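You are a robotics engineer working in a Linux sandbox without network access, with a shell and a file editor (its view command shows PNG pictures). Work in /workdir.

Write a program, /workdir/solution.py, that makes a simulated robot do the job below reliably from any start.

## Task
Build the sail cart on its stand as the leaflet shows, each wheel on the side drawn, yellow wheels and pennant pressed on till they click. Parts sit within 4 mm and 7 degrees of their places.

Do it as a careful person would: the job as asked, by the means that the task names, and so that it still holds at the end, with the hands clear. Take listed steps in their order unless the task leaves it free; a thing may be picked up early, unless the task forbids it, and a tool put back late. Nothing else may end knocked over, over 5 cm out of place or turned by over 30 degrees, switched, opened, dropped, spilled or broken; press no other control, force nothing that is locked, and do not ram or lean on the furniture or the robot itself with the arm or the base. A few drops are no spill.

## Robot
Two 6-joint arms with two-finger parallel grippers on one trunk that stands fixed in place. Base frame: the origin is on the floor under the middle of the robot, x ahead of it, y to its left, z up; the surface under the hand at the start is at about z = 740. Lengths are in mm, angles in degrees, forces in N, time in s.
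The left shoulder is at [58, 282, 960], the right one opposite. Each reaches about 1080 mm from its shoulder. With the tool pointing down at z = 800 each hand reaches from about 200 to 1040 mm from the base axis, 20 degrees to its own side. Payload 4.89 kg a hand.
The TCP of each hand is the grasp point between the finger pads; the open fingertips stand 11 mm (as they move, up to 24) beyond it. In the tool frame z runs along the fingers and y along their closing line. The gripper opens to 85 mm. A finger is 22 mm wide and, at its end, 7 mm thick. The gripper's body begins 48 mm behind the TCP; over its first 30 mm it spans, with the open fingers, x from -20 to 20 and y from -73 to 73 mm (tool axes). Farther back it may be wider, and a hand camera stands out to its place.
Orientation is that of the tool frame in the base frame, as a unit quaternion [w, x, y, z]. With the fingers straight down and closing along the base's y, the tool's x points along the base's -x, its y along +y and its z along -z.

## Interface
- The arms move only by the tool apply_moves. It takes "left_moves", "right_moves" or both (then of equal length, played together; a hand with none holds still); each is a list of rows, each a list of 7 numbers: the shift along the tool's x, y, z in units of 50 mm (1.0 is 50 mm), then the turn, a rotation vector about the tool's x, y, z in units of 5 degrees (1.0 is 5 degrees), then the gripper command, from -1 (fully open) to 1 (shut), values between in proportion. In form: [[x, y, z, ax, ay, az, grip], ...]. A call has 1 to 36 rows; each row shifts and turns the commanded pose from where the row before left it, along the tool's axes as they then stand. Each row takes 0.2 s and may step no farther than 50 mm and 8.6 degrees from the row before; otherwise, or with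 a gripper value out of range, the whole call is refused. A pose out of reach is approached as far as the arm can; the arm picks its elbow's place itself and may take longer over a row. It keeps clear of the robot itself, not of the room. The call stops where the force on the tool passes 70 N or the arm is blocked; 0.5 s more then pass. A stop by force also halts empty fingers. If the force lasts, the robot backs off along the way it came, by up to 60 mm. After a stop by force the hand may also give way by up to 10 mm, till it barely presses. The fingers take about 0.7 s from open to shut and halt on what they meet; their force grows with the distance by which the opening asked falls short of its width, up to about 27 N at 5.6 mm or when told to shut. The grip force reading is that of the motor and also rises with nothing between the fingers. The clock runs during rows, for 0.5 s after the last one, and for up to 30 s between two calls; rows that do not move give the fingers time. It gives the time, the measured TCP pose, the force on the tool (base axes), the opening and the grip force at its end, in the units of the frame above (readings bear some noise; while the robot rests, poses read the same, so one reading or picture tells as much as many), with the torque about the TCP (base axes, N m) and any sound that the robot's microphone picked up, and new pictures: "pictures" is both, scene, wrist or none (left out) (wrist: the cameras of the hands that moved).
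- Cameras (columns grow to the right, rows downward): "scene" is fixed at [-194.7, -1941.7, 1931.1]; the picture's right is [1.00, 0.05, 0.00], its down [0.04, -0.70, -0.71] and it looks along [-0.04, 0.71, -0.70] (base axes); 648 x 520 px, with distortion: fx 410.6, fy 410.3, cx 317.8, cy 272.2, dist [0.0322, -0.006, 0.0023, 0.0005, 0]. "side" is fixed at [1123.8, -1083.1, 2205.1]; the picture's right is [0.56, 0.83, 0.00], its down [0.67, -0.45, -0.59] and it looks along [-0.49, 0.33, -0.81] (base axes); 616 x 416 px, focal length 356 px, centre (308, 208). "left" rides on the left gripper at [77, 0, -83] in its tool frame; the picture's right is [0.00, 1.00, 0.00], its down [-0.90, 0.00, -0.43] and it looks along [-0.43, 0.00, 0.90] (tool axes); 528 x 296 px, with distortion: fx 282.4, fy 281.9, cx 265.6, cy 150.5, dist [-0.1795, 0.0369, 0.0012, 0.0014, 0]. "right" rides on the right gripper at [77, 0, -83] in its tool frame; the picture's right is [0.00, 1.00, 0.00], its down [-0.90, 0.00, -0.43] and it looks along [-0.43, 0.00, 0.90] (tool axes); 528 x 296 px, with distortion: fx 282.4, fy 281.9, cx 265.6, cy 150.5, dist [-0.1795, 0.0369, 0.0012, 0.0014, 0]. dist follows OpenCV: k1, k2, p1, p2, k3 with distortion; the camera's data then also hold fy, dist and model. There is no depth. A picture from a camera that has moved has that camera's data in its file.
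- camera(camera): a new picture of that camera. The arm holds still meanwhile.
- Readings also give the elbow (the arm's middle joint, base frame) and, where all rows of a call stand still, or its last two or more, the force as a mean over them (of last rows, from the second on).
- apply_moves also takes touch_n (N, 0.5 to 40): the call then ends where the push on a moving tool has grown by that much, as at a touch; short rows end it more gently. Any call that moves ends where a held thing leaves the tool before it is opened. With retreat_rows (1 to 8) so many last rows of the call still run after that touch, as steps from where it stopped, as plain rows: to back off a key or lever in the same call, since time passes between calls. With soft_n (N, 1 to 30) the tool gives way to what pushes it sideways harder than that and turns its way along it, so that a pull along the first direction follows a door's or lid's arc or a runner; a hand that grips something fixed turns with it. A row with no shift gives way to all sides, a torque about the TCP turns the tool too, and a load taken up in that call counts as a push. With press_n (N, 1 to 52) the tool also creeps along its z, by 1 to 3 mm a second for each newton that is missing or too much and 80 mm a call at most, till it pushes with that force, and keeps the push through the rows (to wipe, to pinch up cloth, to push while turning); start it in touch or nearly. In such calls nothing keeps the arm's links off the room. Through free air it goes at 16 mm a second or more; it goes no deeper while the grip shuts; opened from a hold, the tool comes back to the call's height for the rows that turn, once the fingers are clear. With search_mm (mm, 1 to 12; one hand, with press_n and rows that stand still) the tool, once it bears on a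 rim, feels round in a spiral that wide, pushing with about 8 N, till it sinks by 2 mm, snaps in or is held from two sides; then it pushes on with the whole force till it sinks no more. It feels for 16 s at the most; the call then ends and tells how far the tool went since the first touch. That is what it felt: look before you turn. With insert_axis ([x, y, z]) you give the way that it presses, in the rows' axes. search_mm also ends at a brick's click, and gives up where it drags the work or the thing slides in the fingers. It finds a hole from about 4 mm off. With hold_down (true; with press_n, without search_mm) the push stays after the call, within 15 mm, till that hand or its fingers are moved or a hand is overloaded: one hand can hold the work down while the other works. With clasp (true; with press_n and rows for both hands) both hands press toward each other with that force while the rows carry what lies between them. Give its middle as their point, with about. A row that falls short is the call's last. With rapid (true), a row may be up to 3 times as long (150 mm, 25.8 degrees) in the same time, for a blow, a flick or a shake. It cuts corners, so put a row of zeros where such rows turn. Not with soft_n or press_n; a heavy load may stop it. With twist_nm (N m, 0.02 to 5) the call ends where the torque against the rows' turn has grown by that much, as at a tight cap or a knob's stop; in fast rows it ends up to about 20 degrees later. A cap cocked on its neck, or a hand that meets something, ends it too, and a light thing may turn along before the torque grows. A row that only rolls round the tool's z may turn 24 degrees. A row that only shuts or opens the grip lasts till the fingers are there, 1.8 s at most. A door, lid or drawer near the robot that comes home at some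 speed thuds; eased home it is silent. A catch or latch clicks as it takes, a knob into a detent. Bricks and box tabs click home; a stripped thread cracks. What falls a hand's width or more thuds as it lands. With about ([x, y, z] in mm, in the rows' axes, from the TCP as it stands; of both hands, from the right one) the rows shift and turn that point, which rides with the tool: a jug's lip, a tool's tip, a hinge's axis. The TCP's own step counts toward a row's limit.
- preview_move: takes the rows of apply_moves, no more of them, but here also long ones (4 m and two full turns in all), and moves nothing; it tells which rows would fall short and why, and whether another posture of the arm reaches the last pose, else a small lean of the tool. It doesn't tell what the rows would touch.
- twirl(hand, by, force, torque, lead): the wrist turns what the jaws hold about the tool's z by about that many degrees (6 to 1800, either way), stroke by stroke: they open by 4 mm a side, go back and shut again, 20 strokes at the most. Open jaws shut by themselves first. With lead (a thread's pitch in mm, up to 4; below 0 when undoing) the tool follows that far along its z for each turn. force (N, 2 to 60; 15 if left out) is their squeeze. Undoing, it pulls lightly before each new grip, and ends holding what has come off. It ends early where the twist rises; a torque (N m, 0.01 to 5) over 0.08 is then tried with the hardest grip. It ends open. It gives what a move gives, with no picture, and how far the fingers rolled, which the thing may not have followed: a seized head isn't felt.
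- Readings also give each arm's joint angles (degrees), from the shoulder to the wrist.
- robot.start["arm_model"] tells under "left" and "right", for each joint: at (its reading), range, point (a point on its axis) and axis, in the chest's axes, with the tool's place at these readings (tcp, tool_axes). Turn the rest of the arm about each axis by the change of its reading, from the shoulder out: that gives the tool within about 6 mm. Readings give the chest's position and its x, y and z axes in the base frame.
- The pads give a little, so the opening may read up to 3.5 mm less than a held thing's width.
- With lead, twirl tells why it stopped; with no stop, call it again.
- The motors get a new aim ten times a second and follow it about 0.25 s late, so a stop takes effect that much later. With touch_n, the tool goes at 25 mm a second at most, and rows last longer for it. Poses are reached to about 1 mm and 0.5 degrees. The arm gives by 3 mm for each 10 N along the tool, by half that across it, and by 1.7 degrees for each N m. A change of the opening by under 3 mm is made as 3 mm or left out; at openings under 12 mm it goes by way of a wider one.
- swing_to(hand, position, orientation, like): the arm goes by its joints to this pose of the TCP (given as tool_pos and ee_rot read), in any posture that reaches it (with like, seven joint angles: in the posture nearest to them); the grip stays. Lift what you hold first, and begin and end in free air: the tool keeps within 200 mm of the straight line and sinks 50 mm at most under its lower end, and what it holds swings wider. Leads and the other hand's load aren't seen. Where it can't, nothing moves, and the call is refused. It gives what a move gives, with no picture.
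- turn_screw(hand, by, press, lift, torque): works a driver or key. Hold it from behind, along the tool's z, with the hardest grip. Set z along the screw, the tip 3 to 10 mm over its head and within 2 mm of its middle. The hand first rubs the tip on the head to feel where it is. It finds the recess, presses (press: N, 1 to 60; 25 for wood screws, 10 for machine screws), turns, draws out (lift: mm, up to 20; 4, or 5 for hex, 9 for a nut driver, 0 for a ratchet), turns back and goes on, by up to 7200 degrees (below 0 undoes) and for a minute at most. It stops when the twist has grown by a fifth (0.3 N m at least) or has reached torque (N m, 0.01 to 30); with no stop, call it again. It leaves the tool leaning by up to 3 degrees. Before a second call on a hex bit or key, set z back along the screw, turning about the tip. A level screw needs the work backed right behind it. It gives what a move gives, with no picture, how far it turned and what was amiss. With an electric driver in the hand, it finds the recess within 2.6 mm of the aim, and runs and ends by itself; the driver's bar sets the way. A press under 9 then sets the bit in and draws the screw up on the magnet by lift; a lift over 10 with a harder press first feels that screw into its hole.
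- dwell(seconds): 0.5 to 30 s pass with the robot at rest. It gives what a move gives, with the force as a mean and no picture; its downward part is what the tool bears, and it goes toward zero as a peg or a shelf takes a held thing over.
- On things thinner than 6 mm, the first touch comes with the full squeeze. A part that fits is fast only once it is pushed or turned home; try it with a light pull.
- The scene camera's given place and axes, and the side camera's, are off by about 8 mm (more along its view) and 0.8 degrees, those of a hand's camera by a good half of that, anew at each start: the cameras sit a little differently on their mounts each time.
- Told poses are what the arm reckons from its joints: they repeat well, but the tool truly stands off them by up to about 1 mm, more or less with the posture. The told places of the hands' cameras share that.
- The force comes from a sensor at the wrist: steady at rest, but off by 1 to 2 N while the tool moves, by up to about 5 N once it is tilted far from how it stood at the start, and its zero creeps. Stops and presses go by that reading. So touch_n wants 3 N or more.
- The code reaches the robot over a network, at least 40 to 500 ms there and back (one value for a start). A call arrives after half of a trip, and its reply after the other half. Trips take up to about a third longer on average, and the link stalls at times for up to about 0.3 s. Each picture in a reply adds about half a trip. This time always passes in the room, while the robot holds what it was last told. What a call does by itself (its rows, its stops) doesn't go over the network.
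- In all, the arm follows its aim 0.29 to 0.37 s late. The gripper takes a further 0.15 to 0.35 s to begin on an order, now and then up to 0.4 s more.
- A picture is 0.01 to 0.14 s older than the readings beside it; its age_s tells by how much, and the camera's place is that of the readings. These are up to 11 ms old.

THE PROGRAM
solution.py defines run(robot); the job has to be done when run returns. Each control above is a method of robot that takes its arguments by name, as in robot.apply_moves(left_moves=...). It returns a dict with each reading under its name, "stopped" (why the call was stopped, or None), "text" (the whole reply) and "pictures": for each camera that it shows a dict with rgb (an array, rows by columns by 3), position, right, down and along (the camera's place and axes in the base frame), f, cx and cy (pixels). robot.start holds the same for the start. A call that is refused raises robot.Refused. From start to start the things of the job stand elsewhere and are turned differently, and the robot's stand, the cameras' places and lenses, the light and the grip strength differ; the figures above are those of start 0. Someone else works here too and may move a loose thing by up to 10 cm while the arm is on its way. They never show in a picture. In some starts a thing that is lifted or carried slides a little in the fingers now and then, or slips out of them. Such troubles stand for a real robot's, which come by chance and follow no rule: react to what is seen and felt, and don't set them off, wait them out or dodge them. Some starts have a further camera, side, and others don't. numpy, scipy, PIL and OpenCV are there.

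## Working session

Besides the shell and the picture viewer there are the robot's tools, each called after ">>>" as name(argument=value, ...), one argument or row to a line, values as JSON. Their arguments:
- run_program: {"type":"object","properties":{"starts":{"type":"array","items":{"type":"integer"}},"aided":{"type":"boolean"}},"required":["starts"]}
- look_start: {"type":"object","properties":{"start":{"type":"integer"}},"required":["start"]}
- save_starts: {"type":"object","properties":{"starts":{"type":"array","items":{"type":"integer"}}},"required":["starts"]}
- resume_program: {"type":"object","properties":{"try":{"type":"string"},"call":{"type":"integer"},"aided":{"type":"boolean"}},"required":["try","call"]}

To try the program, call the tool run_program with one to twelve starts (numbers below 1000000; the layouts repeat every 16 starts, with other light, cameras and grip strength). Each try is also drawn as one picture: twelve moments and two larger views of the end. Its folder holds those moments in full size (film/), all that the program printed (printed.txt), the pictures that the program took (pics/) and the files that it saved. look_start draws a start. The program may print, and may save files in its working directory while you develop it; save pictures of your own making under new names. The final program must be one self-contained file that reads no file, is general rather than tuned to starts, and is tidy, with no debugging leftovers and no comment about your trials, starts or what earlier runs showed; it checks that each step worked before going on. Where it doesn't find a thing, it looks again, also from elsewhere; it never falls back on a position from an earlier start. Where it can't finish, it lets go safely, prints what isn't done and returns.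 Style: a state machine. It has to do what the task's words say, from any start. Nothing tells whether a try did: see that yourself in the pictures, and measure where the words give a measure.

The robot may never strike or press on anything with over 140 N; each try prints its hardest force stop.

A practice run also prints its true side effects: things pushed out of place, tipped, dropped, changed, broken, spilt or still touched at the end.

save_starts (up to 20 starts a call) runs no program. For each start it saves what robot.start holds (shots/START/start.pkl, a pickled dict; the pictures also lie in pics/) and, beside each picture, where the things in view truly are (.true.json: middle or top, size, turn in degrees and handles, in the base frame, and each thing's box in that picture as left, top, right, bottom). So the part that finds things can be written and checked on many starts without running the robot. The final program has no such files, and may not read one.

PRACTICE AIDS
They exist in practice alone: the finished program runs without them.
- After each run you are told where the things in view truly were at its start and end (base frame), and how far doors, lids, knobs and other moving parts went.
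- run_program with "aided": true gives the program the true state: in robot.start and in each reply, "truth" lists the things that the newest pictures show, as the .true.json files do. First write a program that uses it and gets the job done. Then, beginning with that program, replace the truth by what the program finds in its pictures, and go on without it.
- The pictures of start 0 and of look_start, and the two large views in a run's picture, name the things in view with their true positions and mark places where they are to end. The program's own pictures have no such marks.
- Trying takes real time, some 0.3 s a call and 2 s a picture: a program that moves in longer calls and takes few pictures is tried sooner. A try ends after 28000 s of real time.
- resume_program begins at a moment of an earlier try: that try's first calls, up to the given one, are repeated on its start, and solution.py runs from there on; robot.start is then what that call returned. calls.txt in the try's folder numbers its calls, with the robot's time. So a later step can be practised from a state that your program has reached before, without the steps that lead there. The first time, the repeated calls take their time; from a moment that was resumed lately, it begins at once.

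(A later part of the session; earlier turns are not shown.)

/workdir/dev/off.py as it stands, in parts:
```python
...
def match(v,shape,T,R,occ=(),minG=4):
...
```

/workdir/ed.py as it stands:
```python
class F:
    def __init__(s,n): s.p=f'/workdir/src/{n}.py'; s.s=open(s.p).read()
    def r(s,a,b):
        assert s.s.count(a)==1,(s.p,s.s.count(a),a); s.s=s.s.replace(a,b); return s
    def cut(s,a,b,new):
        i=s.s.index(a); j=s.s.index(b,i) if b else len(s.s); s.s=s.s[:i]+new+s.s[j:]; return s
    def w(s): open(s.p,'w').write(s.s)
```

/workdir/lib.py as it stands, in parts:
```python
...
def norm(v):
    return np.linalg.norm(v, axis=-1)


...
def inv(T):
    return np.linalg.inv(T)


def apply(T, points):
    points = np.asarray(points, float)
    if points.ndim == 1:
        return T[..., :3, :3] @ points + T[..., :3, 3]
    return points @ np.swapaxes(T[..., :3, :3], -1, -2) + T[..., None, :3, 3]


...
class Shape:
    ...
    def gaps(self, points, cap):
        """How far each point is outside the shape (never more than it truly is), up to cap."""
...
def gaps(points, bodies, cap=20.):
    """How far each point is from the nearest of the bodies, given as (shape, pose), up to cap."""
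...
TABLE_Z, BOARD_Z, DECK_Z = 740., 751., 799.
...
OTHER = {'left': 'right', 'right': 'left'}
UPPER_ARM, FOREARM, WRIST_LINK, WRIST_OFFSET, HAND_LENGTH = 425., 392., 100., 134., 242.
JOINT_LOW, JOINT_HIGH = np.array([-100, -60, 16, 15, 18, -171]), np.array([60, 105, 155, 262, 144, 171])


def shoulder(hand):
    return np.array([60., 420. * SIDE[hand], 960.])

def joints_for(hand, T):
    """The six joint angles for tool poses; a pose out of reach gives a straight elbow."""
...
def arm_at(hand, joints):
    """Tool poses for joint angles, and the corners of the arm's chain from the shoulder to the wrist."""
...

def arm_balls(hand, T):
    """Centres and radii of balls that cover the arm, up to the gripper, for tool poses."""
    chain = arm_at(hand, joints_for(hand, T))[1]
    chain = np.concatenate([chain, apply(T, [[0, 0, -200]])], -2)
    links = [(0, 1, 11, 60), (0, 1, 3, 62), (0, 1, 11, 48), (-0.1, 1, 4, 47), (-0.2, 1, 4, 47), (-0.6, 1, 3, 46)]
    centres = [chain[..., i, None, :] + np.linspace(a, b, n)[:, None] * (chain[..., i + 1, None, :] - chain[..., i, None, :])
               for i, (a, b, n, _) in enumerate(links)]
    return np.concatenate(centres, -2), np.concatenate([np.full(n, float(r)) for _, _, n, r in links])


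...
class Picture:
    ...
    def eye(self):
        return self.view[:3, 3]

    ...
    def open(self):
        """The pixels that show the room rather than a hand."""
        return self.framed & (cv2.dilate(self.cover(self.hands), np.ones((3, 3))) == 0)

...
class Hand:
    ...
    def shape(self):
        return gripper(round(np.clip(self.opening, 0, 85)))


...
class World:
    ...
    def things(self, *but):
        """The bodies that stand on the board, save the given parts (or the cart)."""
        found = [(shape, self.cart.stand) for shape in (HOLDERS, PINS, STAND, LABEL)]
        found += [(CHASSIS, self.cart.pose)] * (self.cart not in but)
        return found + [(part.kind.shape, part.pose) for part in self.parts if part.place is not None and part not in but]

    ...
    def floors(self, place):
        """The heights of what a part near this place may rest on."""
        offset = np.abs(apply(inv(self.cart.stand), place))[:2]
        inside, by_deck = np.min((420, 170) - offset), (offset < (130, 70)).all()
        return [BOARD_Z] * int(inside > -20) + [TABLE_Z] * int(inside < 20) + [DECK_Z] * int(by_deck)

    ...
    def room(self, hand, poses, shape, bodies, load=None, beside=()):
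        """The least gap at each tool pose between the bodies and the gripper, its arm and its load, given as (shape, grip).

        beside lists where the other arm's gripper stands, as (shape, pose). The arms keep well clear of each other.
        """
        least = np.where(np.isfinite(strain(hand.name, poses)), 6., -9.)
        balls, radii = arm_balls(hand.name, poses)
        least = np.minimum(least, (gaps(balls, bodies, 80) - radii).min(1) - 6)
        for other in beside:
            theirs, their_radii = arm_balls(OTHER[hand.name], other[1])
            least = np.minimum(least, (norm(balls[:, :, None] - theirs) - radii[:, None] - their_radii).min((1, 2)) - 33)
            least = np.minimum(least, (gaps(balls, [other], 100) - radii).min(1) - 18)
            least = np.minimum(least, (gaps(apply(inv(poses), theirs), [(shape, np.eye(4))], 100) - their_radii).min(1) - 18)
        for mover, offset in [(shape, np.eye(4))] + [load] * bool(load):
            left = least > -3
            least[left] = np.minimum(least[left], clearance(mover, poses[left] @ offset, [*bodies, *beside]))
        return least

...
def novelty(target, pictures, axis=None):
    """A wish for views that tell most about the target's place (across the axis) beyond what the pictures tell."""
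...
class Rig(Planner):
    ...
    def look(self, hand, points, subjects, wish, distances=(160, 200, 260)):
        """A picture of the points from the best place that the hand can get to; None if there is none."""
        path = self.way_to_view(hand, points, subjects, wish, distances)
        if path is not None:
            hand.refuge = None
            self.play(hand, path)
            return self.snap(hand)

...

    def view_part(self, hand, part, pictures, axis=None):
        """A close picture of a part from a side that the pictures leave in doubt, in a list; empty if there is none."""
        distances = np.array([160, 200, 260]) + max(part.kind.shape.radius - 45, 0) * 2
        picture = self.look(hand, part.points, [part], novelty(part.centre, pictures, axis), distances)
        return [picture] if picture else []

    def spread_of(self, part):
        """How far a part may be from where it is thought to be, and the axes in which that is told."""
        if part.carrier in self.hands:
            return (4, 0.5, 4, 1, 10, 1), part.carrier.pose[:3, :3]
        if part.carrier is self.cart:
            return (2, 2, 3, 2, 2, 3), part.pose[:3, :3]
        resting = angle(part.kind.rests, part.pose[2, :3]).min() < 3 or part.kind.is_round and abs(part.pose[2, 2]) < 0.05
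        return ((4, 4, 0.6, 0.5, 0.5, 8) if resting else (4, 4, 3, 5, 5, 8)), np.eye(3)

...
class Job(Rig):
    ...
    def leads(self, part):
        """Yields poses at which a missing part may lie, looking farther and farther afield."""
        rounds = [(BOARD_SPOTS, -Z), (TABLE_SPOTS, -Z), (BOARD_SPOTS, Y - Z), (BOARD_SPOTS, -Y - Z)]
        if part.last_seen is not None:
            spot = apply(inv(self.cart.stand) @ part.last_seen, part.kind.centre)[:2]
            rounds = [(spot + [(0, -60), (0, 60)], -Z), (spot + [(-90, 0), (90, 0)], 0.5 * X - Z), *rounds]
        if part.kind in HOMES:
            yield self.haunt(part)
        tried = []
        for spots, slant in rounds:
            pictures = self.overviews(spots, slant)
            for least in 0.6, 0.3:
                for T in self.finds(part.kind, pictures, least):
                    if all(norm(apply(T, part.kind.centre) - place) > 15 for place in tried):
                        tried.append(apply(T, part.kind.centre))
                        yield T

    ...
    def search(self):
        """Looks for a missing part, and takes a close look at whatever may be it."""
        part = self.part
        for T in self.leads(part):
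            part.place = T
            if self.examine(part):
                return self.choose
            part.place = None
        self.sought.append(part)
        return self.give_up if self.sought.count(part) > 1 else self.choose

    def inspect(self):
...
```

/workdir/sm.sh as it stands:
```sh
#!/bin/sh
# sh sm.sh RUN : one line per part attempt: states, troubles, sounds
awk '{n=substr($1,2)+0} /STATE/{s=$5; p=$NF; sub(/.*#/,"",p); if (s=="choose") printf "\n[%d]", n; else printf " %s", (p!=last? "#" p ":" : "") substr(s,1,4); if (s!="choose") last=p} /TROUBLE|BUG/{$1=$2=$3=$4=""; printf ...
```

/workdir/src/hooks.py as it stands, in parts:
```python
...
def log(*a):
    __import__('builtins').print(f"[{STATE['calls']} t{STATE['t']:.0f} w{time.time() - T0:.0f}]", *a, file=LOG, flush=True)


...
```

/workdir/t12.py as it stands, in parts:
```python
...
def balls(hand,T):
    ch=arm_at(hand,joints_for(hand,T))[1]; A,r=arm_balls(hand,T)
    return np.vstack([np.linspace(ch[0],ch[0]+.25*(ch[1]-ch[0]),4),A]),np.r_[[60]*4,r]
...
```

```bash
cd /workdir; cp -r src bak/src_pre23; python3 - <<'E'
from ed import F
F('3_kin').cut('def arm_balls(hand, T):',None,'''def arm_balls(hand, T):
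    """Centres of the balls that cover the arm, up to the gripper, for tool poses."""
    chain = arm_at(hand, joints_for(hand, T))[1]
    chain = np.concatenate([chain, apply(T, [[0, 0, -200]])], -2)
    return np.concatenate([chain[..., i, None, :] + np.linspace(a, b, n)[:, None] * (chain[..., i + 1, None, :] - chain[..., i, None, :])
                           for i, (a, b, n, _, _) in enumerate(LINKS)], -2)
''').r('''np.array([60, 105, 155, 262, 144, 171])
''','''np.array([60, 105, 155, 262, 144, 171])
# Each link is covered by balls: from and to what share of its length, how many, their radius, and the berth they keep from things.
LINKS = [(0, 1, 11, 60, 24), (0, 1, 3, 62, 24), (0, 1, 11, 48, 24), (-0.1, 1, 4, 47, 16), (-0.2, 1, 4, 47, 6), (-0.6, 1, 3, 46, 6)]
RADII, BERTHS = np.array([(radius, berth) for _, _, count, radius, berth in LINKS for _ in range(count)], float).T
''').w()
F('5_world').cut('        balls, radii = arm_balls','        for mover, offset in','''        balls = arm_balls(hand.name, poses)
        least = np.minimum(least, (gaps(balls, bodies, 100) - RADII - BERTHS).min(1))
        for other in beside:
            theirs = arm_balls(OTHER[hand.name], other[1])
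            least = np.minimum(least, (norm(balls[:, :, None] - theirs) - RADII[:, None] - RADII).min((1, 2)) - 33)
            least = np.minimum(least, (gaps(balls, [other], 100) - RADII).min(1) - 18)
            least = np.minimum(least, (gaps(apply(inv(poses), theirs), [(shape, np.eye(4))], 100) - RADII).min(1) - 18)
''').w()
F('7_rig').cut('    def view_part(','    def spread_of','''    def view_part(self, hand, part, pictures, axis=None):
        """A close picture of a part from a side that the pictures leave in doubt, in a list; empty if there is none.

        A part that may lie beside the board is viewed from above, where the board's edge doesn't hide it.
        """
        distances = np.array([160, 200, 260]) + max(part.kind.shape.radius - 45, 0) * 2
        beside, wish = part.carrier is None and TABLE_Z in self.floors(part.centre), novelty(part.centre, pictures, axis)
        picture = self.look(hand, part.points, [part], lambda views: wish(views) + 10 * beside * (views[:, 2, 2] > -0.75), distances)
        return [picture] if picture else []

''').w()
F('8_job').r('''                    if all(norm(apply(T, part.kind.centre) - place) > 15 for place in tried):''','''                    if sum(norm(apply(T, part.kind.centre) - place) < 15 for place in tried) < 2:''').r('''        self.sought.append(part)
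''','''        self.sought.append(part)
        self.setbacks += 1
''').w()
E
grep -n 'view_part(' src/*.py; sh sm.sh 019_start122 | cut -c1-170 | tail -50
```

```text
src/7_rig.py:219:    def view_part(self, hand, part, pictures, axis=None):
src/8_job.py:77:        self.worker, self.pictures = hand, self.view_part(hand, part, [])
src/8_job.py:78:        self.pictures += self.view_part(hand, part, self.pictures)
src/8_job.py:323:        pictures += self.view_part(taker, part, pictures)
src/8_job.py:403:            pictures += self.view_part(hand, part, pictures)
 #None:surv
[64] #0:insp plan pick carr hand carr <100 the axle left the fingers> reco
[100] sear
[115] insp plan pick carr hand carr alig inse rele chec
[176] #1:insp plan pick carr hand carr <213 the axle left the fingers> reco
[213] sear
[228] insp plan pick carr alig inse rele chec
[271] #2:insp plan pick carr <290 the bead left the fingers> reco
[290] sear
[303] insp plan pick carr hand carr alig inse rele chec
[369] #5:insp plan pick set_
[392] #3:insp plan pick carr <411 the bead left the fingers> reco
[411] sear
[424] insp plan pick <440 the bead is not between the fingers> reco
[441] insp
[449] sear
[630] sear give fini ww1295]
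```

```bash
cd /workdir; cat src/6_grasp.py
```

```text
# ---------------------------------------------------------------- choosing grasps, hand-overs and places to put things

STANDOFF, HOVER, HAND_OVER_COST = 38., 9., 3.
Choice = namedtuple('Choice', 'cost hand grasp tool')
HandOver = namedtuple('HandOver', 'cost giver taker tool place')


def lean(tools):
    return angle(tools[..., :3, 2], -Z)


def inward(part, target):
    """The way that a part goes in to its target."""
    return target[:3, 2] * np.sign(part.kind.travel)


def cheapest(choices):
    return min(choices, key=lambda choice: choice.cost, default=None)


def shortlist(choices, count):
    """The cheapest few choices of each family of grasps, for each hand."""
    families = {}
    for choice in sorted(choices, key=lambda choice: choice.cost):
        families.setdefault((choice.hand, choice.grasp.family), []).append(choice)
    return [choice for family in families.values() for choice in family[:count]]


def gap_between(giver, taker, relative, least):
    """The gap between two grippers, shut to these widths, as one comes to the relative poses and the other leaves."""
    gap = clearance(gripper(taker), relative, [(gripper(giver), np.eye(4))], 3)
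    for back in 0, 14, STANDOFF:
        for mover, stayer, poses in (taker, giver, relative), (giver, taker, inv(relative)):
            ok = gap > least
            gap[ok] = np.minimum(gap[ok], clearance(gripper(spread(mover, 5)), backed(poses[ok], back), [(gripper(stayer), np.eye(4))], 3))
    return gap


def pairings(kind, givers, takers, least):
    """Yields hand-overs, cheapest first, in which two grasps hold the part together with at least this gap."""
    pairs = [(a, b) for a in givers for b in takers if a.hand is not b.hand]
    if not pairs:
        return
    theirs = kind.spins @ np.array([b.grasp.tool for _, b in pairs])[:, None]
    relative = inv(np.array([a.grasp.tool for a, _ in pairs]))[:, None] @ theirs
    apart = angle(relative[..., :3, 2], Z)
    cost = np.array([a.cost + b.cost for a, b in pairs])[:, None] + HAND_OVER_COST + ((apart - 100) / 60) ** 2
    order = np.argsort(np.where(apart > 58, cost, np.inf), axis=None)[:min((apart > 58).sum(), 3000)]
    widths, waiting = np.array([(a.grasp.width, b.grasp.width) for a, b in pairs]), []
    for start in range(0, len(order), 150):
        i, spin = np.unravel_index(order[start:start + 150], cost.shape)
        waiting.sort(key=lambda found: found.cost)
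        while waiting and waiting[0].cost <= cost[i[0], spin[0]]:
            yield waiting.pop(0)
        for both in np.unique(widths[i], axis=0):
            same = (widths[i] == both).all(1)
            for n, k, gap in zip(i[same], spin[same], gap_between(*map(int, both), relative[i[same], spin[same]], least)):
                if gap > least:
                    waiting.append(HandOver(cost[n, k] + 0.3 * (3 - gap), *pairs[n], theirs[n, k], None))
    yield from sorted(waiting, key=lambda found: found.cost)


class Planner(World):
    """Finds how a part gets from where it is to its goal."""

    def choices(self, frames, grasps, hands, cost_of, gap_of):
        """For each hand and grasp, the cheapest tool pose over the part's frames that has room."""
        if not grasps:
            return []
        found, widths = [], np.array([grasp.width for grasp in grasps])
        tools = frames @ np.array([grasp.tool for grasp in grasps])[:, None]
        lowest = (tools[..., 2, :3] @ gripper(30).points.T).min(-1) + tools[..., 2, 3]
        for hand in hands:
            cost = np.where(lowest > TABLE_Z - 4, cost_of(tools) + strain(hand.name, tools), np.inf)
            cost += np.array([grasp.cost for grasp in grasps])[:, None] + self.whim(cost.shape)
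            best = np.full(len(grasps), np.inf)
            for _ in range(min(len(frames), 7)):
                for width in np.unique(widths):
                    i = np.flatnonzero((widths == width) & (cost.min(1) < best - 0.2))
                    k = cost[i].argmin(1)
                    for n, spin, gap in zip(i, k, gap_of(hand, tools[i, k], int(width)) if len(i) else ()):
                        total = cost[n, spin] + 0.5 * max(3 - gap, 0)
                        if gap > 0.6 and total < best[n]:
                            best[n] = total
                            found.append(Choice(total, hand, grasps[n], tools[n, spin]))
                        cost[n, (spin + np.array([-1, 1])) % len(frames)] += 0.4
                        cost[n, spin] = np.inf
        return list({(choice.hand, id(choice.grasp)): choice for choice in found}.values())

    def sweep(self, hand, stages, bodies, beside=None):
        """The least gap over stages of (tool poses, opening, gap to spare); unless told, the other hand is at rest."""
        least, beside = np.full(len(stages[0][0]), 6.), beside or [(gripper(85), self.other(hand).home)]
        for tools, opening, spare in stages:
            ok = least > 0
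            if ok.any():
                least[ok] = np.minimum(least[ok], self.room(hand, tools[ok], gripper(opening), bodies, None, beside) - spare)
        return least

    @staticmethod
    def pick_stages(part, tools, width, opening):
        lift = 35 if part.kind in (MAST, SAIL) else 8
        return [(tools, width, 0), (moved(tools, lift * Z), width, 0)] + [(backed(tools, d), opening, d / 20) for d in (0, 14, STANDOFF)]

    def fit_stages(self, part, tools, width, short):
        way, length = inward(part, self.target(part)), abs(part.kind.travel) + HOVER
        stages = [(moved(tools, -way * d), width, 0) for d in np.linspace(short, length, int(length / 25) + 2)]
        return stages + [(backed(moved(tools, -way * short), d), spread(width, 4), 0) for d in (0, 14, STANDOFF)]

    def picks(self, part, *ignored):
        """Choices for taking a loose part; where there is no room otherwise, by narrow openings and awkward grasps too."""
        bodies = self.obstacles(part, *ignored)
        for room, limit in (7, AWKWARD), (3, NEVER):
            grasps = [grasp._replace(opening=spread(grasp.width, room)) for grasp in part.kind.grasps if grasp.cost < limit]
            found = self.choices(
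                part.pose @ part.kind.spins[:24], grasps, self.hands, lambda tools: (lean(tools) / 50) ** 2,
                lambda hand, tools, width: self.sweep(hand, self.pick_stages(part, tools, width, spread(width, room)), bodies))
            if found:
                break
        return found

    def fits(self, part, grasps, hands, short=0.):
        """Choices for fitting the part by these grasps, up to so far short; those whose own camera sees the joint come cheaper."""
        target, bodies = self.target(part), self.obstacles(part)
        grasps = [grasp._replace(cost=grasp.cost + grasp.fit_cost) for grasp in grasps if grasp.fit_cost < NEVER]

        def cost_of(tools):
            local = apply(inv(tools @ CAMERA), apply(target, part.kind.mouth) + 4 * inward(part, target))
            framed = (np.abs(local[..., :2]) < local[..., 2:] * (0.9, 0.48)).all(-1)
            return (lean(tools) / 70) ** 2 + 0.8 * ~framed + 0.3 * (np.arange(tools.shape[1]) > 0) * (part.kind is MAST)

        return self.choices(target @ part.kind.spins, grasps, hands, cost_of,
                            lambda hand, tools, width: self.sweep(hand, self.fit_stages(part, tools, width, short), bodies))

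    def presses(self, hands, part, middle, way, depth, run_up, beside=None, opening=0):
        """Choices, cheapest first, for the fingertips to push a part so deep, in line with this middle."""
        rear = ((apply(part.pose, part.kind.shape.points) - middle) @ way).min()
        frames = pose(middle + rear * way, turn_onto(Z, way) @ turn(Z, np.arange(0, 360, 15)))

        def gap_of(hand, tools, _):
            before = self.sweep(hand, [(moved(tools, -way * d), opening, -3) for d in (2, run_up)], self.obstacles(), beside)
            stages = [(moved(tools, way * d), opening, 0) for d in np.linspace(depth, 0, int(depth / 15) + 1, endpoint=False)]
            return np.minimum(before, self.sweep(hand, stages, self.obstacles(part), beside))

        grasps = [grasp._replace(opening=opening) for grasp in PRESSES]
        return sorted(self.choices(frames, grasps, hands, lambda tools: (lean(tools) / 60) ** 2, gap_of), key=lambda choice: choice.cost)

    def nudges(self, part):
        """Yields pushes along the floor, as (way, length, choices), that bring a cornered part into the open, or nearer to it."""
        bodies, lowest = self.obstacles(part), apply(part.pose, part.kind.shape.points)[:, 2].min()
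        middle, options, lesser = np.append(part.centre[:2], lowest + 8), [], []
        near = self.things(part) + [(BOARD, self.cart.stand)] * int(lowest < TABLE_Z + 5)
        for way in turn(Z, np.arange(0, 360, 15)) @ X:
            room = clearance(part.kind.shape, moved(part.pose, np.outer(np.arange(0, 61, 5), way) + 2 * Z), bodies)
            for length in 10, 20, 35, 60:
                end = middle + way * length
                if room[:length // 5 + 1].min() >= min(room[0], 0) and gaps(end + 25 * way, [(TABLE, self.cart.stand)], 30) < 22:
                    options.append((length / 5 - gaps(end + np.outer((0, 15, 30), Z), near, 45).min(), way, length))
        for i in np.argsort([cost for cost, _, _ in options] + 8 * self.whim(len(options))):
            _, way, length = options[i]
            choices, ghost = self.presses(self.hands, part, middle, way, length, 4), Part(part.kind, part.goal)
            ghost.put(moved(part.pose, way * length))
            if choices and self.picks(ghost, part):
                yield way, length, choices
            elif choices:
                lesser.append((way, length, choices))
        yield from lesser

    def meeting(self, part, plan):
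        """A pose for the part, low over free board or where it is now, at which the hand-over has room; or None."""
        _, giver, taker, tool, _ = plan
        spots = np.array([(x, y, z) for x in (-270, -210, -150, 150, 220) for y in (-70, -10, 50) for z in (45, 70, 100, 140, 190)], float)
        spots = np.vstack([spots, [(x, -110, z) for x in (-70, 0, 70) for z in (70, 100, 140, 190)]])
        turned = SIGHTS[::2] @ giver.grasp.tool[:3, :3].T
        places = apply(self.cart.stand, spots - 48 * Z)
        detour = norm(places - part.centre) + norm(places - self.target(part)[:3, 3])
        spot_cost = spots[:, 2] / 60 + np.maximum(-spots[:, 1], 0) / 80 + (detour - detour.min()) / 400
        turn_cost = (angle(SIGHTS[::2, :, 2], -Z) / 80) ** 4 + (angle(turned @ tool[:3, 2], -Z) / 80) ** 4
        turned, turn_cost = turned[turn_cost < 3], turn_cost[turn_cost < 3]
        poses = pose(places[:, None] - turned @ part.kind.centre, turned).reshape(-1, 4, 4)
        cost = (spot_cost[:, None] + turn_cost).ravel() + self.whim(len(poses))
        if part.carrier is giver.hand:
            poses, cost = np.vstack([poses, [part.pose]]), np.append(cost, 0)
        A, B = poses @ giver.grasp.tool, poses @ tool
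        cost += strain(giver.hand.name, A) + strain(taker.hand.name, B)
        order, bodies = np.argsort(cost)[:min(np.isfinite(cost).sum(), 1500)], self.obstacles(part)
        for start in range(0, len(order), 100):
            i = order[start:start + 100]
            for hand, tools, width in (giver.hand, A, giver.grasp.width), (taker.hand, B, taker.grasp.width):
                i = i[self.sweep(hand, [(backed(tools[i], d), spread(width), 0) for d in (0, STANDOFF)], bodies) > 5.9]
            for n in i[clearance(part.kind.shape, poses[i], bodies, 20) > 15][:12]:
                tools, beside = backed(B[n], np.array([12, STANDOFF])), [(gripper(giver.grasp.width), A[n])]
                if self.room(taker.hand, tools, gripper(taker.grasp.width), [], None, beside).min() > -0.5:
                    return poses[n]

    def hand_over_plan(self, part, givers, takers, limit=np.inf):
        """The cheapest hand-over that has a meeting place and costs less than the limit; or None."""
        for plan in islice(pairings(part.kind, givers, takers, -0.5 if part.carrier in self.hands else 1.2), 6):
            place = self.meeting(part, plan) if plan.cost < limit else None
            if place is not None:
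                return plan._replace(place=place)

    def chain(self, part, starts, direct, finishes):
        """Of the starts, the one to take, and the hand-over that follows it, if any; None if none leads to the goal."""
        starts, finishes, start = shortlist(starts, 4), shortlist(finishes, 3), cheapest(direct)
        plan = self.hand_over_plan(part, starts, finishes, start.cost if start else np.inf)
        if plan or start:
            return (plan.giver, plan) if plan else (start, None)
        relays = [Choice(grasp.cost + abs(np.sin(2 * np.arccos(np.clip(grasp.tool[2, 2], -1, 1)))), self.other(hand), grasp, None)
                  for grasp in part.kind.grasps for hand in {finish.hand for finish in finishes}]
        relays = [(relay, next(pairings(part.kind, [relay], finishes, 1.2), None)) for relay in shortlist(relays, 4)]
        plan = self.hand_over_plan(part, starts, [relay._replace(cost=onward.cost) for relay, onward in relays if onward])
        return plan and (plan.giver, plan)

    def plan_pick(self, part, *ignored):
        """The pick that begins the cheapest way to the part's goal; None if there is none."""
        starts, finishes = self.picks(part, *ignored), self.fits(part, part.kind.grasps, self.hands)
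        costs = {(choice.hand, choice.grasp.tool.tobytes()): choice.cost for choice in finishes}
        direct = [start._replace(cost=start.cost + costs[key]) for start in starts
                  for key in [(start.hand, start.grasp.tool.tobytes())] if key in costs]
        found = starts and finishes and self.chain(part, starts, direct, finishes)
        return found[0] if found else None

    def plan_carry(self, part):
        """For a held part, the choice to fit it by and no hand-over, or its grasp and the next hand-over; or None."""
        hand, grasp = part.carrier, part.grasp._replace(tool=inv(part.place))
        direct = self.fits(part, [grasp], [hand]) or part.kind is BEAD and self.fits(part, [grasp], [hand], 7)
        if direct:
            return direct[0], None
        return self.chain(part, [Choice(0, hand, grasp, hand.pose)], [], self.fits(part, part.kind.grasps, self.hands))

    def parking(self, part, zones):
        """The best way to set a held part down on free board outside the zones, upright if it can be; None if there is none."""
        hand, kind, grasp = part.carrier, part.kind, part.grasp._replace(tool=inv(part.place))
        bodies, spots = self.obstacles(part), apply(self.cart.stand, np.mgrid[-390:391:20, -130:131:20, -48:-47].reshape(3, -1).T)
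        space = gaps(spots + 4 * Z, [*self.things(part), *zones], 120) - min(kind.shape.radius, 45)
        cost = norm(spots - part.centre) / 200 + np.maximum(45 - space, 0) / 10 + np.where(space > 8, 0, np.inf)
        ups = [turn(Z, around) @ up for up in kind.rests[kind in (MAST, SAIL):]
               for around in (range(0, 360, 15) if kind.is_round and abs(up[2]) < 0.99 else [0])]
        turned = np.vstack([turn(Z, np.arange(0, 360, 15)) @ turn_onto(up, Z) for up in [*ups, part.pose[2, :3]]])
        depths = [((kind.centre - points) @ turned[:, 2].T).max(0) for points in (kind.shape.points, apply(grasp.tool, hand.shape.points))]
        fall = np.maximum(depths[1] + 1 - depths[0], 0)
        turn_cost = np.where(fall < 15, fall / 3, np.inf) + 2 * (turned[:, 2, 2] < 0.9) + 4 * (np.arange(len(turned)) >= 24 * len(ups))
        for spot in spots[np.argsort(cost)[:min(np.isfinite(cost).sum(), 60):4]]:
            frames = pose(spot + np.outer(depths[0] + fall + 0.8, Z) - turned @ kind.centre, turned)
            tools = frames @ grasp.tool
            cost = turn_cost + (lean(tools) / 50) ** 2 + strain(hand.name, tools) + angle(tools[:, :3, 0], hand.aim[:3, 0]) / 180
            i = np.argsort(cost)[:min(np.isfinite(cost).sum(), 120)]
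            i = i[self.sweep(hand, self.pick_stages(part, tools[i], grasp.width, spread(grasp.width, 4)), bodies) > 0]
            i = i[clearance(kind.shape, moved(frames[i], 3 * Z), [*self.things(part), *zones]) > 2]
            if len(i):
                return tools[i[0]]
```

```bash
cd /workdir; awk '/^\[40[0-9] /,/^\[452 /' runs/019_start122/log.txt | grep -v 'way_to\|route' | cut -c1-190
```

```text
[400 t843 w776]   mv l 1  [819.83 421.78 820.52] err [ 0.34 -0.    0.07] 0.1 F [-1.6 -1.  -1.8] op 28.3
[402 t850 w779]   mv l 27  [841.53 398.38 818.42] err [-0.26  0.78  0.3 ] 0.1 F [-0.9  0.2 -0.7] op 28.3
[403 t850 w779] pic 86 left
[403 t850 w779] still_there bead True (0.1s)
[403 t850 w780] relocate bead 0.78 [838.8 383.4 751.1] z[-0.01 -0.01  1.  ] x[1.   0.05 0.01] (0.6s)
[403 t850 w780]    moved [0.17 0.1  0.06] [-0.12 -0.28 -0.  ] [86, 84, 85]
[404 t853 w781]   mv l 6 {'touch_n': 10} [839.73 391.48 792.72] err [-0.67  0.   -0.26] 0.1 F [-0.9  0.  -0.1] op 28.3
[405 t855 w782]   mv l 4 {'touch_n': 8} [839.93 388.78 781.22] err [ 0.12  0.23 -0.14] 0.1 F [-0.7  0.5 -0.2] op 28.3
[406 t856 w783]   mv l 1  [839.93 388.78 781.22] err [ 0.12  0.23 -0.14] 0.1 F [-0.8  0.4  0.1] op 13.3
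[407 t858 w785]   mv l 4  [839.83 388.78 801.72] err [0.02 0.23 0.36] 0.1 F [-0.4 -0.1 -0.8] op 13.3
[407 t858 w785] STATE carry bead#3
[407 t858 w787] plan_carry bead ('l (2, 3, 0) w14 z[-0.1 -0.2 -1. ] c0.0 lean14', 'r (1, 5, 8.5) w14 z[ 1.   0.  -0.3] c1.6 lean22') (2.1s)
[409 t863 w790]   mv l 6  [777.03 326.18 811.72] err [-0.2   0.61  0.37] 0.2 F [-0.9 -0.1 -1.6] op 13.3
[409 t863 w790] INJECT bead [777.3 307.3 787.6] z[-0.1   0.47  0.88] x[ 0.97 -0.14  0.18] stand [-164.91    1.74   -6.15]
[410 t864 w791]   mv l 1  [777.53 325.28 811.72] err [ 0.4  -0.6   0.19] 0.1 F [-1.6 -0.4 -1.2] op 22.0
[411 t866 w792]   mv l 2  [777.53 325.28 811.72] err [ 0.4  -0.6   0.19] 0.1 F [-1.3 -0.2 -1.2] op 22.0
[411 t866 w792] TROUBLE the bead left the fingers
[411 t866 w792] STATE recover bead#3
[411 t866 w792] STATE choose bead#3
[411 t866 w792] STATE search bead#3
[412 t867 w793]   mv l 1  [777.53 325.28 811.72] err [ 0.4  -0.6   0.19] 0.1 F [-1.5 -0.1 -1.5] op 85.2
[414 t871 w794]   mv l 12  [768.73 316.78 937.22] err [ 0.04 -0.58 -0.01] 0.2 F [-0.3  0.4 -0.3] op 85.2
[415 t871 w795] pic 87 left
[417 t878 w798]   mv l 25  [753.33 368.98 914.62] err [-0.29 -0.59 -0.68] 0.2 F [-1.   0.5 -1. ] op 85.2
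[418 t878 w799] pic 88 left
[418 t878 w799] recognise bead 0.84 [765.5 286.3 750.3] z[-0.01  0.01  1.  ] x[1.   0.   0.01] (0.6s)
[420 t881 w801]   mv l 5  [719.33 326.98 802.12] err [ 0.15 -0.2  -0.  ] 0.4 F [-1.  -0.1 -1.1] op 85.2
[421 t881 w801] pic 89 left
[423 t887 w804]   mv l 20  [720.23 282.28 818.82] err [-0.34  0.38  0.2 ] 0.4 F [-1.5  2.2 -1. ] op 85.2
[424 t887 w805] pic 90 left
[424 t887 w806] relocate bead 0.68 [765.4 286.6 751. ] z[-0.01  0.    1.  ] x[ 1.   -0.03  0.01] (1.0s)
[424 t887 w806]    moved [-0.17  0.27  0.65] [ 0.05 -0.18  0.  ] [89, 90]
[424 t887 w806] STATE choose bead#3
[424 t887 w806] STATE inspect bead#3
[426 t890 w808]   mv l 3  [720.63 281.98 819.92] err [ 0.23 -0.19  0.65] 0.2 F [-1.7  2.4 -1.1] op 85.2
[427 t890 w808] pic 91 left
[429 t896 w811]   mv l 19  [726.33 305.98 820.62] err [-0.33  0.01  0.05] 0.3 F [-2.1 -0.3 -1.8] op 85.2
[430 t896 w811] pic 92 left
[430 t896 w812] relocate bead 0.66 [765.2 286.5 751.2] z[-0.02  0.    1.  ] x[1.   0.02 0.02] (0.3s)
[430 t896 w813] recognise bead 0.72 [765.4 286.5 751.3] z[-0.06 -0.    1.  ] x[1.   0.05 0.06] (0.8s)
[430 t896 w813]    moved [-0.25 -0.05  0.21] [ 0.07 -0.55  0.  ] [91, 92]
[430 t896 w813] STATE plan bead#3
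[430 t896 w819] plan_pick bead r (2, 5, 8.5) w14 z[ 0.5  0.  -0.9] c1.3 lean30 (6.3s)
[430 t896 w819] STATE pick bead#3
[432 t905 w823]   mv l 16  [ 340.83  399.78 1200.62] err [ 0.83 -0.22  0.62] 0.3 F [-1.   0.4  0.1] op 85.2
[433 t907 w824]   mv r 1  [ 340.37 -398.68 1201.21] err [0.24 0.66 0.61] 0.2 F [-1.1  0.  -0.4] op 28.3
[435 t913 w827]   mv r 24  [756.87 266.42 813.31] err [-1.33  0.35 -1.28] 0.2 F [-0.2  0.7  0.4] op 28.3
[436 t913 w827] pic 93 right
[436 t913 w827] still_there bead True (0.1s)
[436 t913 w828] relocate bead 0.69 [765.4 286.4 751.1] z[-0.03 -0.    1.  ] x[1.   0.05 0.03] (0.4s)
[436 t913 w828]    moved [ 0.16 -0.15 -0.02] [ 0.37 -0.6   0.01] [93, 91, 92]
[437 t916 w829]   mv r 6 {'touch_n': 10} [760.97 278.22 792.01] err [-0.89  0.04 -0.01] 0.2 F [ 0.3  1.  -0.2] op 28.3
[438 t918 w830]   mv r 5 {'touch_n': 8} [763.47 284.32 781.31] err [-0.28  0.3  -0.39] 0.2 F [0.6 1.5 0.2] op 28.3
[439 t920 w831]   mv r 1  [763.47 284.32 781.31] err [-0.28  0.3  -0.39] 0.2 F [ 0.8  1.3 -0.1] op 0.0
[440 t921 w832]   mv r 1  [763.47 284.32 781.41] err [-0.28  0.3  -0.29] 0.2 F [0.6 1.3 0.3] op 20.0
[440 t921 w832] TROUBLE the bead is not between the fingers
[440 t921 w832] STATE recover bead#3
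[441 t923 w833]   mv r 6  [757.47 266.52 814.01] err [-0.06  0.28  0.06] 0.1 F [ 0.1  1.9 -0.8] op 20.0
[441 t923 w833] STATE choose bead#3
[441 t923 w833] STATE inspect bead#3
[443 t930 w836]   mv r 24  [ 339.77 -399.08 1200.21] err [-0.23  0.92  0.21] 0.1 F [ 0.1  0.1 -1. ] op 20.0
[445 t934 w838]   mv l 16  [797.03 277.18 826.42] err [ 0.37 -0.71 -0.42] 0.3 F [-0.8  0.4  0. ] op 85.2
[446 t934 w839] pic 94 left
[448 t939 w841]   mv l 15  [799.33 315.68 819.92] err [ 0.36 -0.57  0.45] 0.3 F [-1.  -1.5 -1.2] op 85.2
[449 t939 w841] pic 95 left
[449 t939 w842] relocate bead 0.06 [764.4 284.7 751.3] z[-0.03 -0.    1.  ] x[1.   0.   0.03] (0.3s)
[449 t939 w842] recognise bead 0.07 [771.5 272.4 761.6] z[-0.71 -0.7  -0.  ] x[-0. -0.  1.] (0.3s)
[449 t939 w842]    moved [0. 0. 0.] [0. 0. 0.] [94, 95]
[449 t939 w842] STATE choose bead#3
[449 t939 w842] STATE search bead#3
[451 t945 w844]   mv l 18  [756.83 293.18 937.52] err [-0.39 -0.45  0.29] 0.2 F [-0.6  0.7 -0.2] op 85.2
[452 t945 w845] pic 96 left
```

```bash
cd /workdir; python3 - <<'E'
import glob,re,collections
tot=collections.Counter(); bad=collections.Counter(); tr=collections.Counter()
for run in sorted(glob.glob('runs/01[4-9]_start*')):
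    fam=None; st=None; inj=-9
    for l in open(run+'/log.txt'):
        n=re.match(r'\[(\d+)',l); n=int(n[1]) if n else 0
        m=re.search(r'plan_pick (.*?) [lr] (\(.*?\))',l)
        if m: fam=(m[1],m[2])
        m=re.search(r'STATE (\w+)',l)
        if m:
            st=m[1]
            if st=='pick': tot[fam]+=1
        if 'INJECT' in l: inj=n
        if 'TROUBLE' in l and n>inj+3:
            t=l.split('TROUBLE')[1].strip()[:60]
            if run[5:8]>='016': tr[st,t]+=1
            if st=='pick': bad[fam,t]+=1
print([(k,v) for k,v in sorted(tot.items(),key=str) if k[0]=='bead'])
for k,v in sorted(bad.items(),key=str): print(k,v,tot[k[0]])
print()
for k,v in sorted(tr.items(),key=str): print(k,v)
E
```

```text
Traceback (most recent call last):
  File "<stdin>", line 18, in <module>
TypeError: 'NoneType' object is not subscriptable
```

```bash
cd /workdir; cat > t35.py <<'E'
import glob,re,collections,sys
tot=collections.Counter(); bad=collections.Counter(); tr=collections.defaultdict(list)
for run in sorted(glob.glob('runs/'+sys.argv[1]+'_start*')):
    fam=('',''); st=None; inj=-9
    for l in open(run+'/log.txt'):
        n=re.match(r'\[(\d+)',l); n=int(n[1]) if n else 0
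        m=re.search(r'plan_pick (.*?) [lr] (\(.*?\))',l)
        if m: fam=(m[1],m[2])
        m=re.search(r'STATE (\w+)',l)
        if m:
            st=m[1]
            if st=='pick': tot[fam]+=1
        if 'INJECT' in l: inj=n
        if 'TROUBLE' in l and n>inj+3:
            t=l.split('TROUBLE')[1].strip()[:60]
            tr[st,t].append(run[6:8]+'_'+run.split('start')[1]+':'+str(n))
            if st=='pick': bad[fam,t]+=1
print([(k[1],v) for k,v in sorted(tot.items(),key=str) if k[0]=='bead'])
for k,v in sorted(bad.items(),key=str): print(k,v,tot[k[0]])
print()
for k,v in sorted(tr.items(),key=str): print(k,len(v),*v[:6])
E
python3 t35.py '01[6-9]'
```

```text
[('(0, 4.5, 6)', 2), ('(1, 3, 0)', 2), ('(1, 5, 8.5)', 7), ('(2, 3, 0)', 114), ('(2, 5, 8.5)', 17), ('(2, 7, 8.5)', 22)]
(('bead', '(2, 5, 8.5)'), 'the bead is not between the fingers') 1 17
(('bead', '(2, 7, 8.5)'), 'no free way for the right hand') 3 22
(('bead', '(2, 7, 8.5)'), 'the left hand fell short') 1 22
(('mast', '(3, 12, 0)'), 'the fingers met something on the way to the mast') 1 48

('align', 'the yellow wheel is not seen in the hand') 1 18_106:1052
('carry', 'the axle left the fingers') 3 17_32:156 17_41:97 18_101:106
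('carry', 'the bead left the fingers') 2 17_30:592 18_108:285
('carry', 'the left hand fell short') 2 19_117:239 19_117:249
('carry', 'the mast left the fingers') 1 17_32:635
('carry', 'the nose left the fingers') 2 16_35:642 17_37:605
('carry', 'the pennant left the fingers') 4 16_23:725 16_23:777 17_30:991 17_41:809
('carry', 'the right hand fell short') 3 18_106:1040 18_106:1177 18_106:1181
('carry', 'the sail left the fingers') 2 18_110:910 19_117:1090
('carry', 'the seat left the fingers') 2 18_101:820 19_117:771
('carry', 'the yellow wheel left the fingers') 4 16_23:343 17_41:397 19_113:363 19_113:563
('hand_over', 'the bead has shifted in the hand') 1 18_107:305
('hand_over', 'the hands have no room for the hand-over') 4 16_31:205 18_110:179 19_116:683 19_117:245
('hand_over', 'the right hand fell short') 1 18_106:1211
('insert', 'the axle left the fingers') 1 18_101:174
('insert', 'the axle sticks on its way in') 3 17_39:112 17_39:131 17_39:154
('insert', 'the mast does not go in') 2 17_37:743 17_41:725
('insert', 'the seat does not go in') 7 16_27:594 16_27:613 16_27:657 16_27:678 16_27:699 16_32:771
('pick', 'no free way for the right hand') 3 16_31:305 16_31:329 16_31:353
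('pick', 'the bead is not between the fingers') 1 19_122:440
('pick', 'the fingers met something on the way to the mast') 1 19_116:769
('pick', 'the left hand fell short') 1 19_113:290
('recover', 'the right hand fell short') 1 18_106:1098
('release', 'the right hand fell short') 1 18_106:1096
('set_down', 'the right hand fell short') 2 18_106:1042 18_106:1179
('set_down', 'the seat left the fingers') 1 18_101:77
('set_down', 'the yellow wheel left the fingers') 2 19_114:343 19_118:135
```

```bash
cd /workdir; f(){ awk -v a=$2 -v b=$3 '{n=substr($1,2)+0} n>=a&&n<=b' runs/$1/log.txt | grep -v 'way_to\|route\|moved' | cut -c1-200; echo; }; f 019_start113 283 296; f 019_start117 232 256; f 018_start106 1030 1046
```

```text
[284 t654 w631]   mv l 27  [514.62 296.35 804.94] err [-0.42 -0.2   0.19] 0.2 F [ 0.5  0.2 -0.2] op 84.8
[285 t654 w632] pic 63 left
[285 t654 w632] relocate bead 0.74 [460.3 316.1 750.9] z[-0.   -0.01  1.  ] x[1.   0.01 0.  ] (0.2s)
[285 t654 w632] STATE plan bead#3
[285 t654 w638] plan_pick bead l (2, 7, 8.5) w14 z[ 0.9  0.  -0.5] c3.4 lean60 (5.8s)
[285 t654 w638] STATE pick bead#3
[286 t662 w642]   mv l 1  [514.62 296.35 805.04] err [-0.21 -0.1   0.2 ] 0.1 F [ 0.4  0.2 -0.1] op 28.1
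[288 t667 w646]   mv l 19  [425.92 292.95 795.84] err [2.89 0.36 0.63] 2.8 F [-1.  -0.3 -3.3] op 28.1
[289 t667 w647] pic 64 left
[289 t667 w647] still_there bead True (0.0s)
[289 t667 w647] relocate bead 0.75 [460.4 316.  751.4] z[ 0.   -0.01  1.  ] x[ 1. -0. -0.] (0.3s)
[290 t670 w648]   mv l 6 {'touch_n': 10} [428.02 294.25 795.84] err [-14.44 -10.25  13.21] 2.4 F [-1.1 -0.3 -3.3] op 28.1
[290 t670 w648]   TEXT left hand out of reach, approached as far as the arm can: row 1 (row 1: the arm would meet the robot's body; short by 3.0 mm and 0.0 degrees)
[290 t670 w648] TROUBLE the left hand fell short
[290 t670 w648] STATE recover bead#3
[291 t671 w649]   mv l 2  [427.92 294.15 795.74] err [3.44 1.38 0.21] 1.4 F [-1.  -0.4 -3.3] op 28.1
[291 t671 w649]   TEXT left hand out of reach, approached as far as the arm can: row 1 (row 1: the arm would meet the robot's body; short by 4.0 mm and 1.0 degrees)
[291 t671 w649] STATE choose bead#3
[291 t671 w649] STATE inspect bead#3
[292 t673 w650]   mv l 1  [427.82 294.15 795.24] err [-0.1  0.  -0.5] 0.0 F [-0.7 -1.  -2.9] op 85.1
[294 t678 w653]   mv l 13  [473.92 277.35 821.04] err [-0.92 -0.59 -0.34] 0.4 F [-0.8 -0.4 -2.2] op 85.1
[295 t678 w654] pic 65 left

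[232 t420 w423]   mv l 26  [526.36 314.08 843.4 ] err [0.32 0.12 0.04] 0.2 F [ 0.6 -0.4 -0.1] op 18.7
[233 t420 w424] pic 55 left
[233 t420 w424] still_there axle True (0.1s)
[233 t420 w425] relocate axle 0.79 [540.5 314.4 747.1] z[-0.28  0.    0.96] x[ 0.95 -0.13  0.27] (1.1s)
[234 t423 w426]   mv l 6 {'touch_n': 10} [526.86 313.78 817.7 ] err [ 0.1  -0.31  0.07] 0.2 F [-0.2 -0.3  0.4] op 18.7
[235 t425 w428]   mv l 5 {'touch_n': 8} [526.56 314.08 805.2 ] err [-0.43 -0.18 -0.43] 0.3 F [ 0.5 -0.1 -0.3] op 18.7
[236 t426 w429]   mv l 1  [526.56 314.08 805.2 ] err [-0.43 -0.18 -0.43] 0.3 F [ 0.4 -0.1 -0.2] op 4.7
[237 t428 w430]   mv l 4  [526.56 313.78 825.  ] err [-0.43 -0.48 -0.63] 0.4 F [ 0.  -0.7 -0.1] op 4.7
[237 t428 w430] STATE carry axle#1
[237 t428 w431] plan_carry axle ('l (1, 12, 0) w5 z[-0.3  0.  -1. ] c0.0 lean2', 'r (0, 9, 0) w52 z[0.9 0.  0.5] c0.2 lean30') (0.7s)
[239 t434 w439]   mv l 24  [742.46 293.28 830.3 ] err [2.79 3.54 8.6 ] 0.6 F [ 5.4  7.2 21.8] op 4.7
[239 t434 w439] TROUBLE the left hand fell short
[239 t434 w439] STATE recover axle#1
[239 t434 w439] STATE carry axle#1
[239 t434 w440] plan_carry axle ('l (1, 12, 0) w5 z[-0.3  0.  -1. ] c0.0 lean47', 'r (0, 9, 0) w52 z[0.9 0.  0.5] c0.2 lean33') (1.2s)
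[239 t434 w440] STATE hand_over axle#1
[240 t437 w443]   mv r 1  [ 340.14 -400.48 1201.01] err [-0.28 -0.49  0.61] 0.1 F [ 0.2 -0.1 -0.8] op 85.0
[241 t437 w444] pic 56 left
[243 t442 w454]   mv r 20  [728.74 195.12 883.91] err [-1.63 -0.58 -2.45] 0.3 F [ 0.   0.5 -0.1] op 85.0
[244 t442 w455] pic 57 right
[244 t442 w458] relocate axle 0.71 [703.1 236.6 769.3] z[0.44 0.64 0.63] x[-0.29 -0.56  0.77] (2.6s)
[245 t444 w461]   mv r 1  [728.74 195.02 884.31] err [-0.81 -0.39 -0.82] 0.2 F [-0.1  0.5  0.5] op 62.4
[245 t444 w461] TROUBLE the hands have no room for the hand-over
[245 t444 w461] STATE recover axle#1
[245 t444 w461] STATE carry axle#1
[247 t449 w472]   mv r 20  [ 341.04 -400.08 1199.51] err [ 1.04 -0.08 -0.49] 0.3 F [ 0.1  0.7 -0.1] op 62.4
[247 t449 w473] plan_carry axle ('l (1, 12, 0) w5 z[-0.1 -0.  -1. ] c0.0 lean47', 'r (0, 9, 0) w52 z[0.9 0.  0.5] c0.3 lean30') (1.3s)
[249 t456 w480]   mv l 25  [651.06 235.68 835.6 ] err [-3.08 -4.37 -7.71] 0.3 F [-3.8  1.1  0.1] op 4.7
[249 t456 w480] TROUBLE the left hand fell short
[249 t456 w480] STATE recover axle#1
[249 t456 w480] STATE set_down axle#1
[249 t456 w480] parking axle [796.2 252.1 841.2] z[-0.02  0.06 -1.  ] x[-0.26  0.96  0.07] (0.1s)
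[251 t460 w484]   mv l 17  [795.66 252.08 856.2 ] err [-0.55 -0.06  0.02] 0.5 F [-0.2 -1.  -0.7] op 4.7
[252 t463 w487]   mv l 10 {'touch_n': 4} [795.86 252.68 840.9 ] err [-0.35  0.54  3.72] 0.4 F [ 0.6 -0.6  0.6] op 4.7
[252 t463 w487]   TEXT stopped in row 10 (left hand): the force on the tool changed by as much as was asked; the commanded pose now lies on the row's line, as far along as the tool got
[253 t464 w489]   mv l 2  [795.86 252.68 840.9 ] err [0. 0. 0.] 0.0 F [ 0.7 -0.7  0.4] op 4.7
[254 t465 w491]   mv l 1  [795.86 252.68 840.9 ] err [0. 0. 0.] 0.0 F [ 0.7 -0.9  0.1] op 16.0
[255 t467 w492]   mv l 6  [797.06 249.88 878.5 ] err [ 0.43 -0.19 -0.3 ] 0.0 F [ 0.2 -0.5  0.5] op 16.0
[255 t467 w492] STATE choose axle#1
[255 t467 w492] STATE take_stock axle#1

[1030 t1982 w2146] pic 214 right
[1031 t1982 w2146] pic 215 left
[1031 t1982 w2147] relocate yellow wheel 0.72 [761.8 289.4 793.4] z[0.49 0.7  0.53] x[ 0.48 -0.72  0.5 ] (0.7s)
[1032 t1985 w2149]   mv r 3  [745.62 286.49 819.68] err [-0.54 -0.14 -0.25] 0.1 F [ 0.3 -2.1  0.5] op 62.4
[1033 t1987 w2150]   mv r 6 {'touch_n': 5} [755.62 291.09 811.28] err [-0.18 -0.68  0.1 ] 0.1 F [ 0.5 -1.9  0.6] op 62.4
[1034 t1989 w2152]   mv r 1  [755.22 291.29 811.28] err [-0.58 -0.48  0.1 ] 0.2 F [-0.1 -1.7  0.9] op 52.1
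[1035 t1990 w2153]   mv l 1  [773.48 305.91 804.04] err [-0.05 -0.03  0.19] 0.1 F [ 2.1 -0.3 -7.9] op 60.9
[1036 t1992 w2154]   mv l 6  [791.98 332.21 822.84] err [-0.89 -0.33 -0.06] 0.1 F [ 2.3 -0.3 -7.7] op 60.9
[1036 t1992 w2154] STATE carry yellow wheel#5
[1038 t1996 w2158]   mv l 16  [ 340.18  399.71 1200.74] err [ 0.18 -0.29  0.74] 0.3 F [ 0.8 -0.2 -1.3] op 60.9
[1038 t1996 w2158] plan_carry yellow wheel ('r (0, 4.5, 6) w52 z[-0.3  0.9  0.3] c2.1 lean21', None) (0.0s)
[1040 t2003 w2164]   mv r 25  [840.42 195.49 829.98] err [-1.83 -2.22 33.13] 2.0 F [-6.3 -4.8 49.4] op 52.1
[1040 t2003 w2164] TROUBLE the right hand fell short
[1040 t2003 w2164] STATE recover yellow wheel#5
[1040 t2003 w2164] STATE set_down yellow wheel#5
[1040 t2003 w2164] parking yellow wheel [764.1 325.9 792.9] z[ 0.38  0.4  -0.83] x[-0.9   0.38 -0.23] (0.1s)
[1042 t2007 w2170]   mv r 17  [764.92 327.89 790.78] err [  0.8    1.96 -17.08] 2.1 F [ -6.2 -10.2  16.9] op 51.7
[1042 t2007 w2170] TROUBLE the right hand fell short
[1042 t2007 w2170] STATE recover yellow wheel#5
[1042 t2007 w2170] STATE carry yellow wheel#5
[1042 t2007 w2170] plan_carry yellow wheel ('r (0, 4.5, 6) w52 z[-0.3  0.9  0.3] c4.2 lean21', None) (0.0s)
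[1044 t2012 w2176]   mv r 19  [841.32 198.09 796.38] err [-0.93  0.38 -0.47] 1.5 F [-1.3 -1.3 15.9] op 51.7
[1044 t2012 w2176] STATE align yellow wheel#5
[1045 t2014 w2178]   mv l 1  [ 339.48  399.41 1201.14] err [-0.61 -0.45  0.77] 0.1 F [ 1.1  0.2 -0.8] op 85.3
[1046 t2014 w2179] pic 216 right
```

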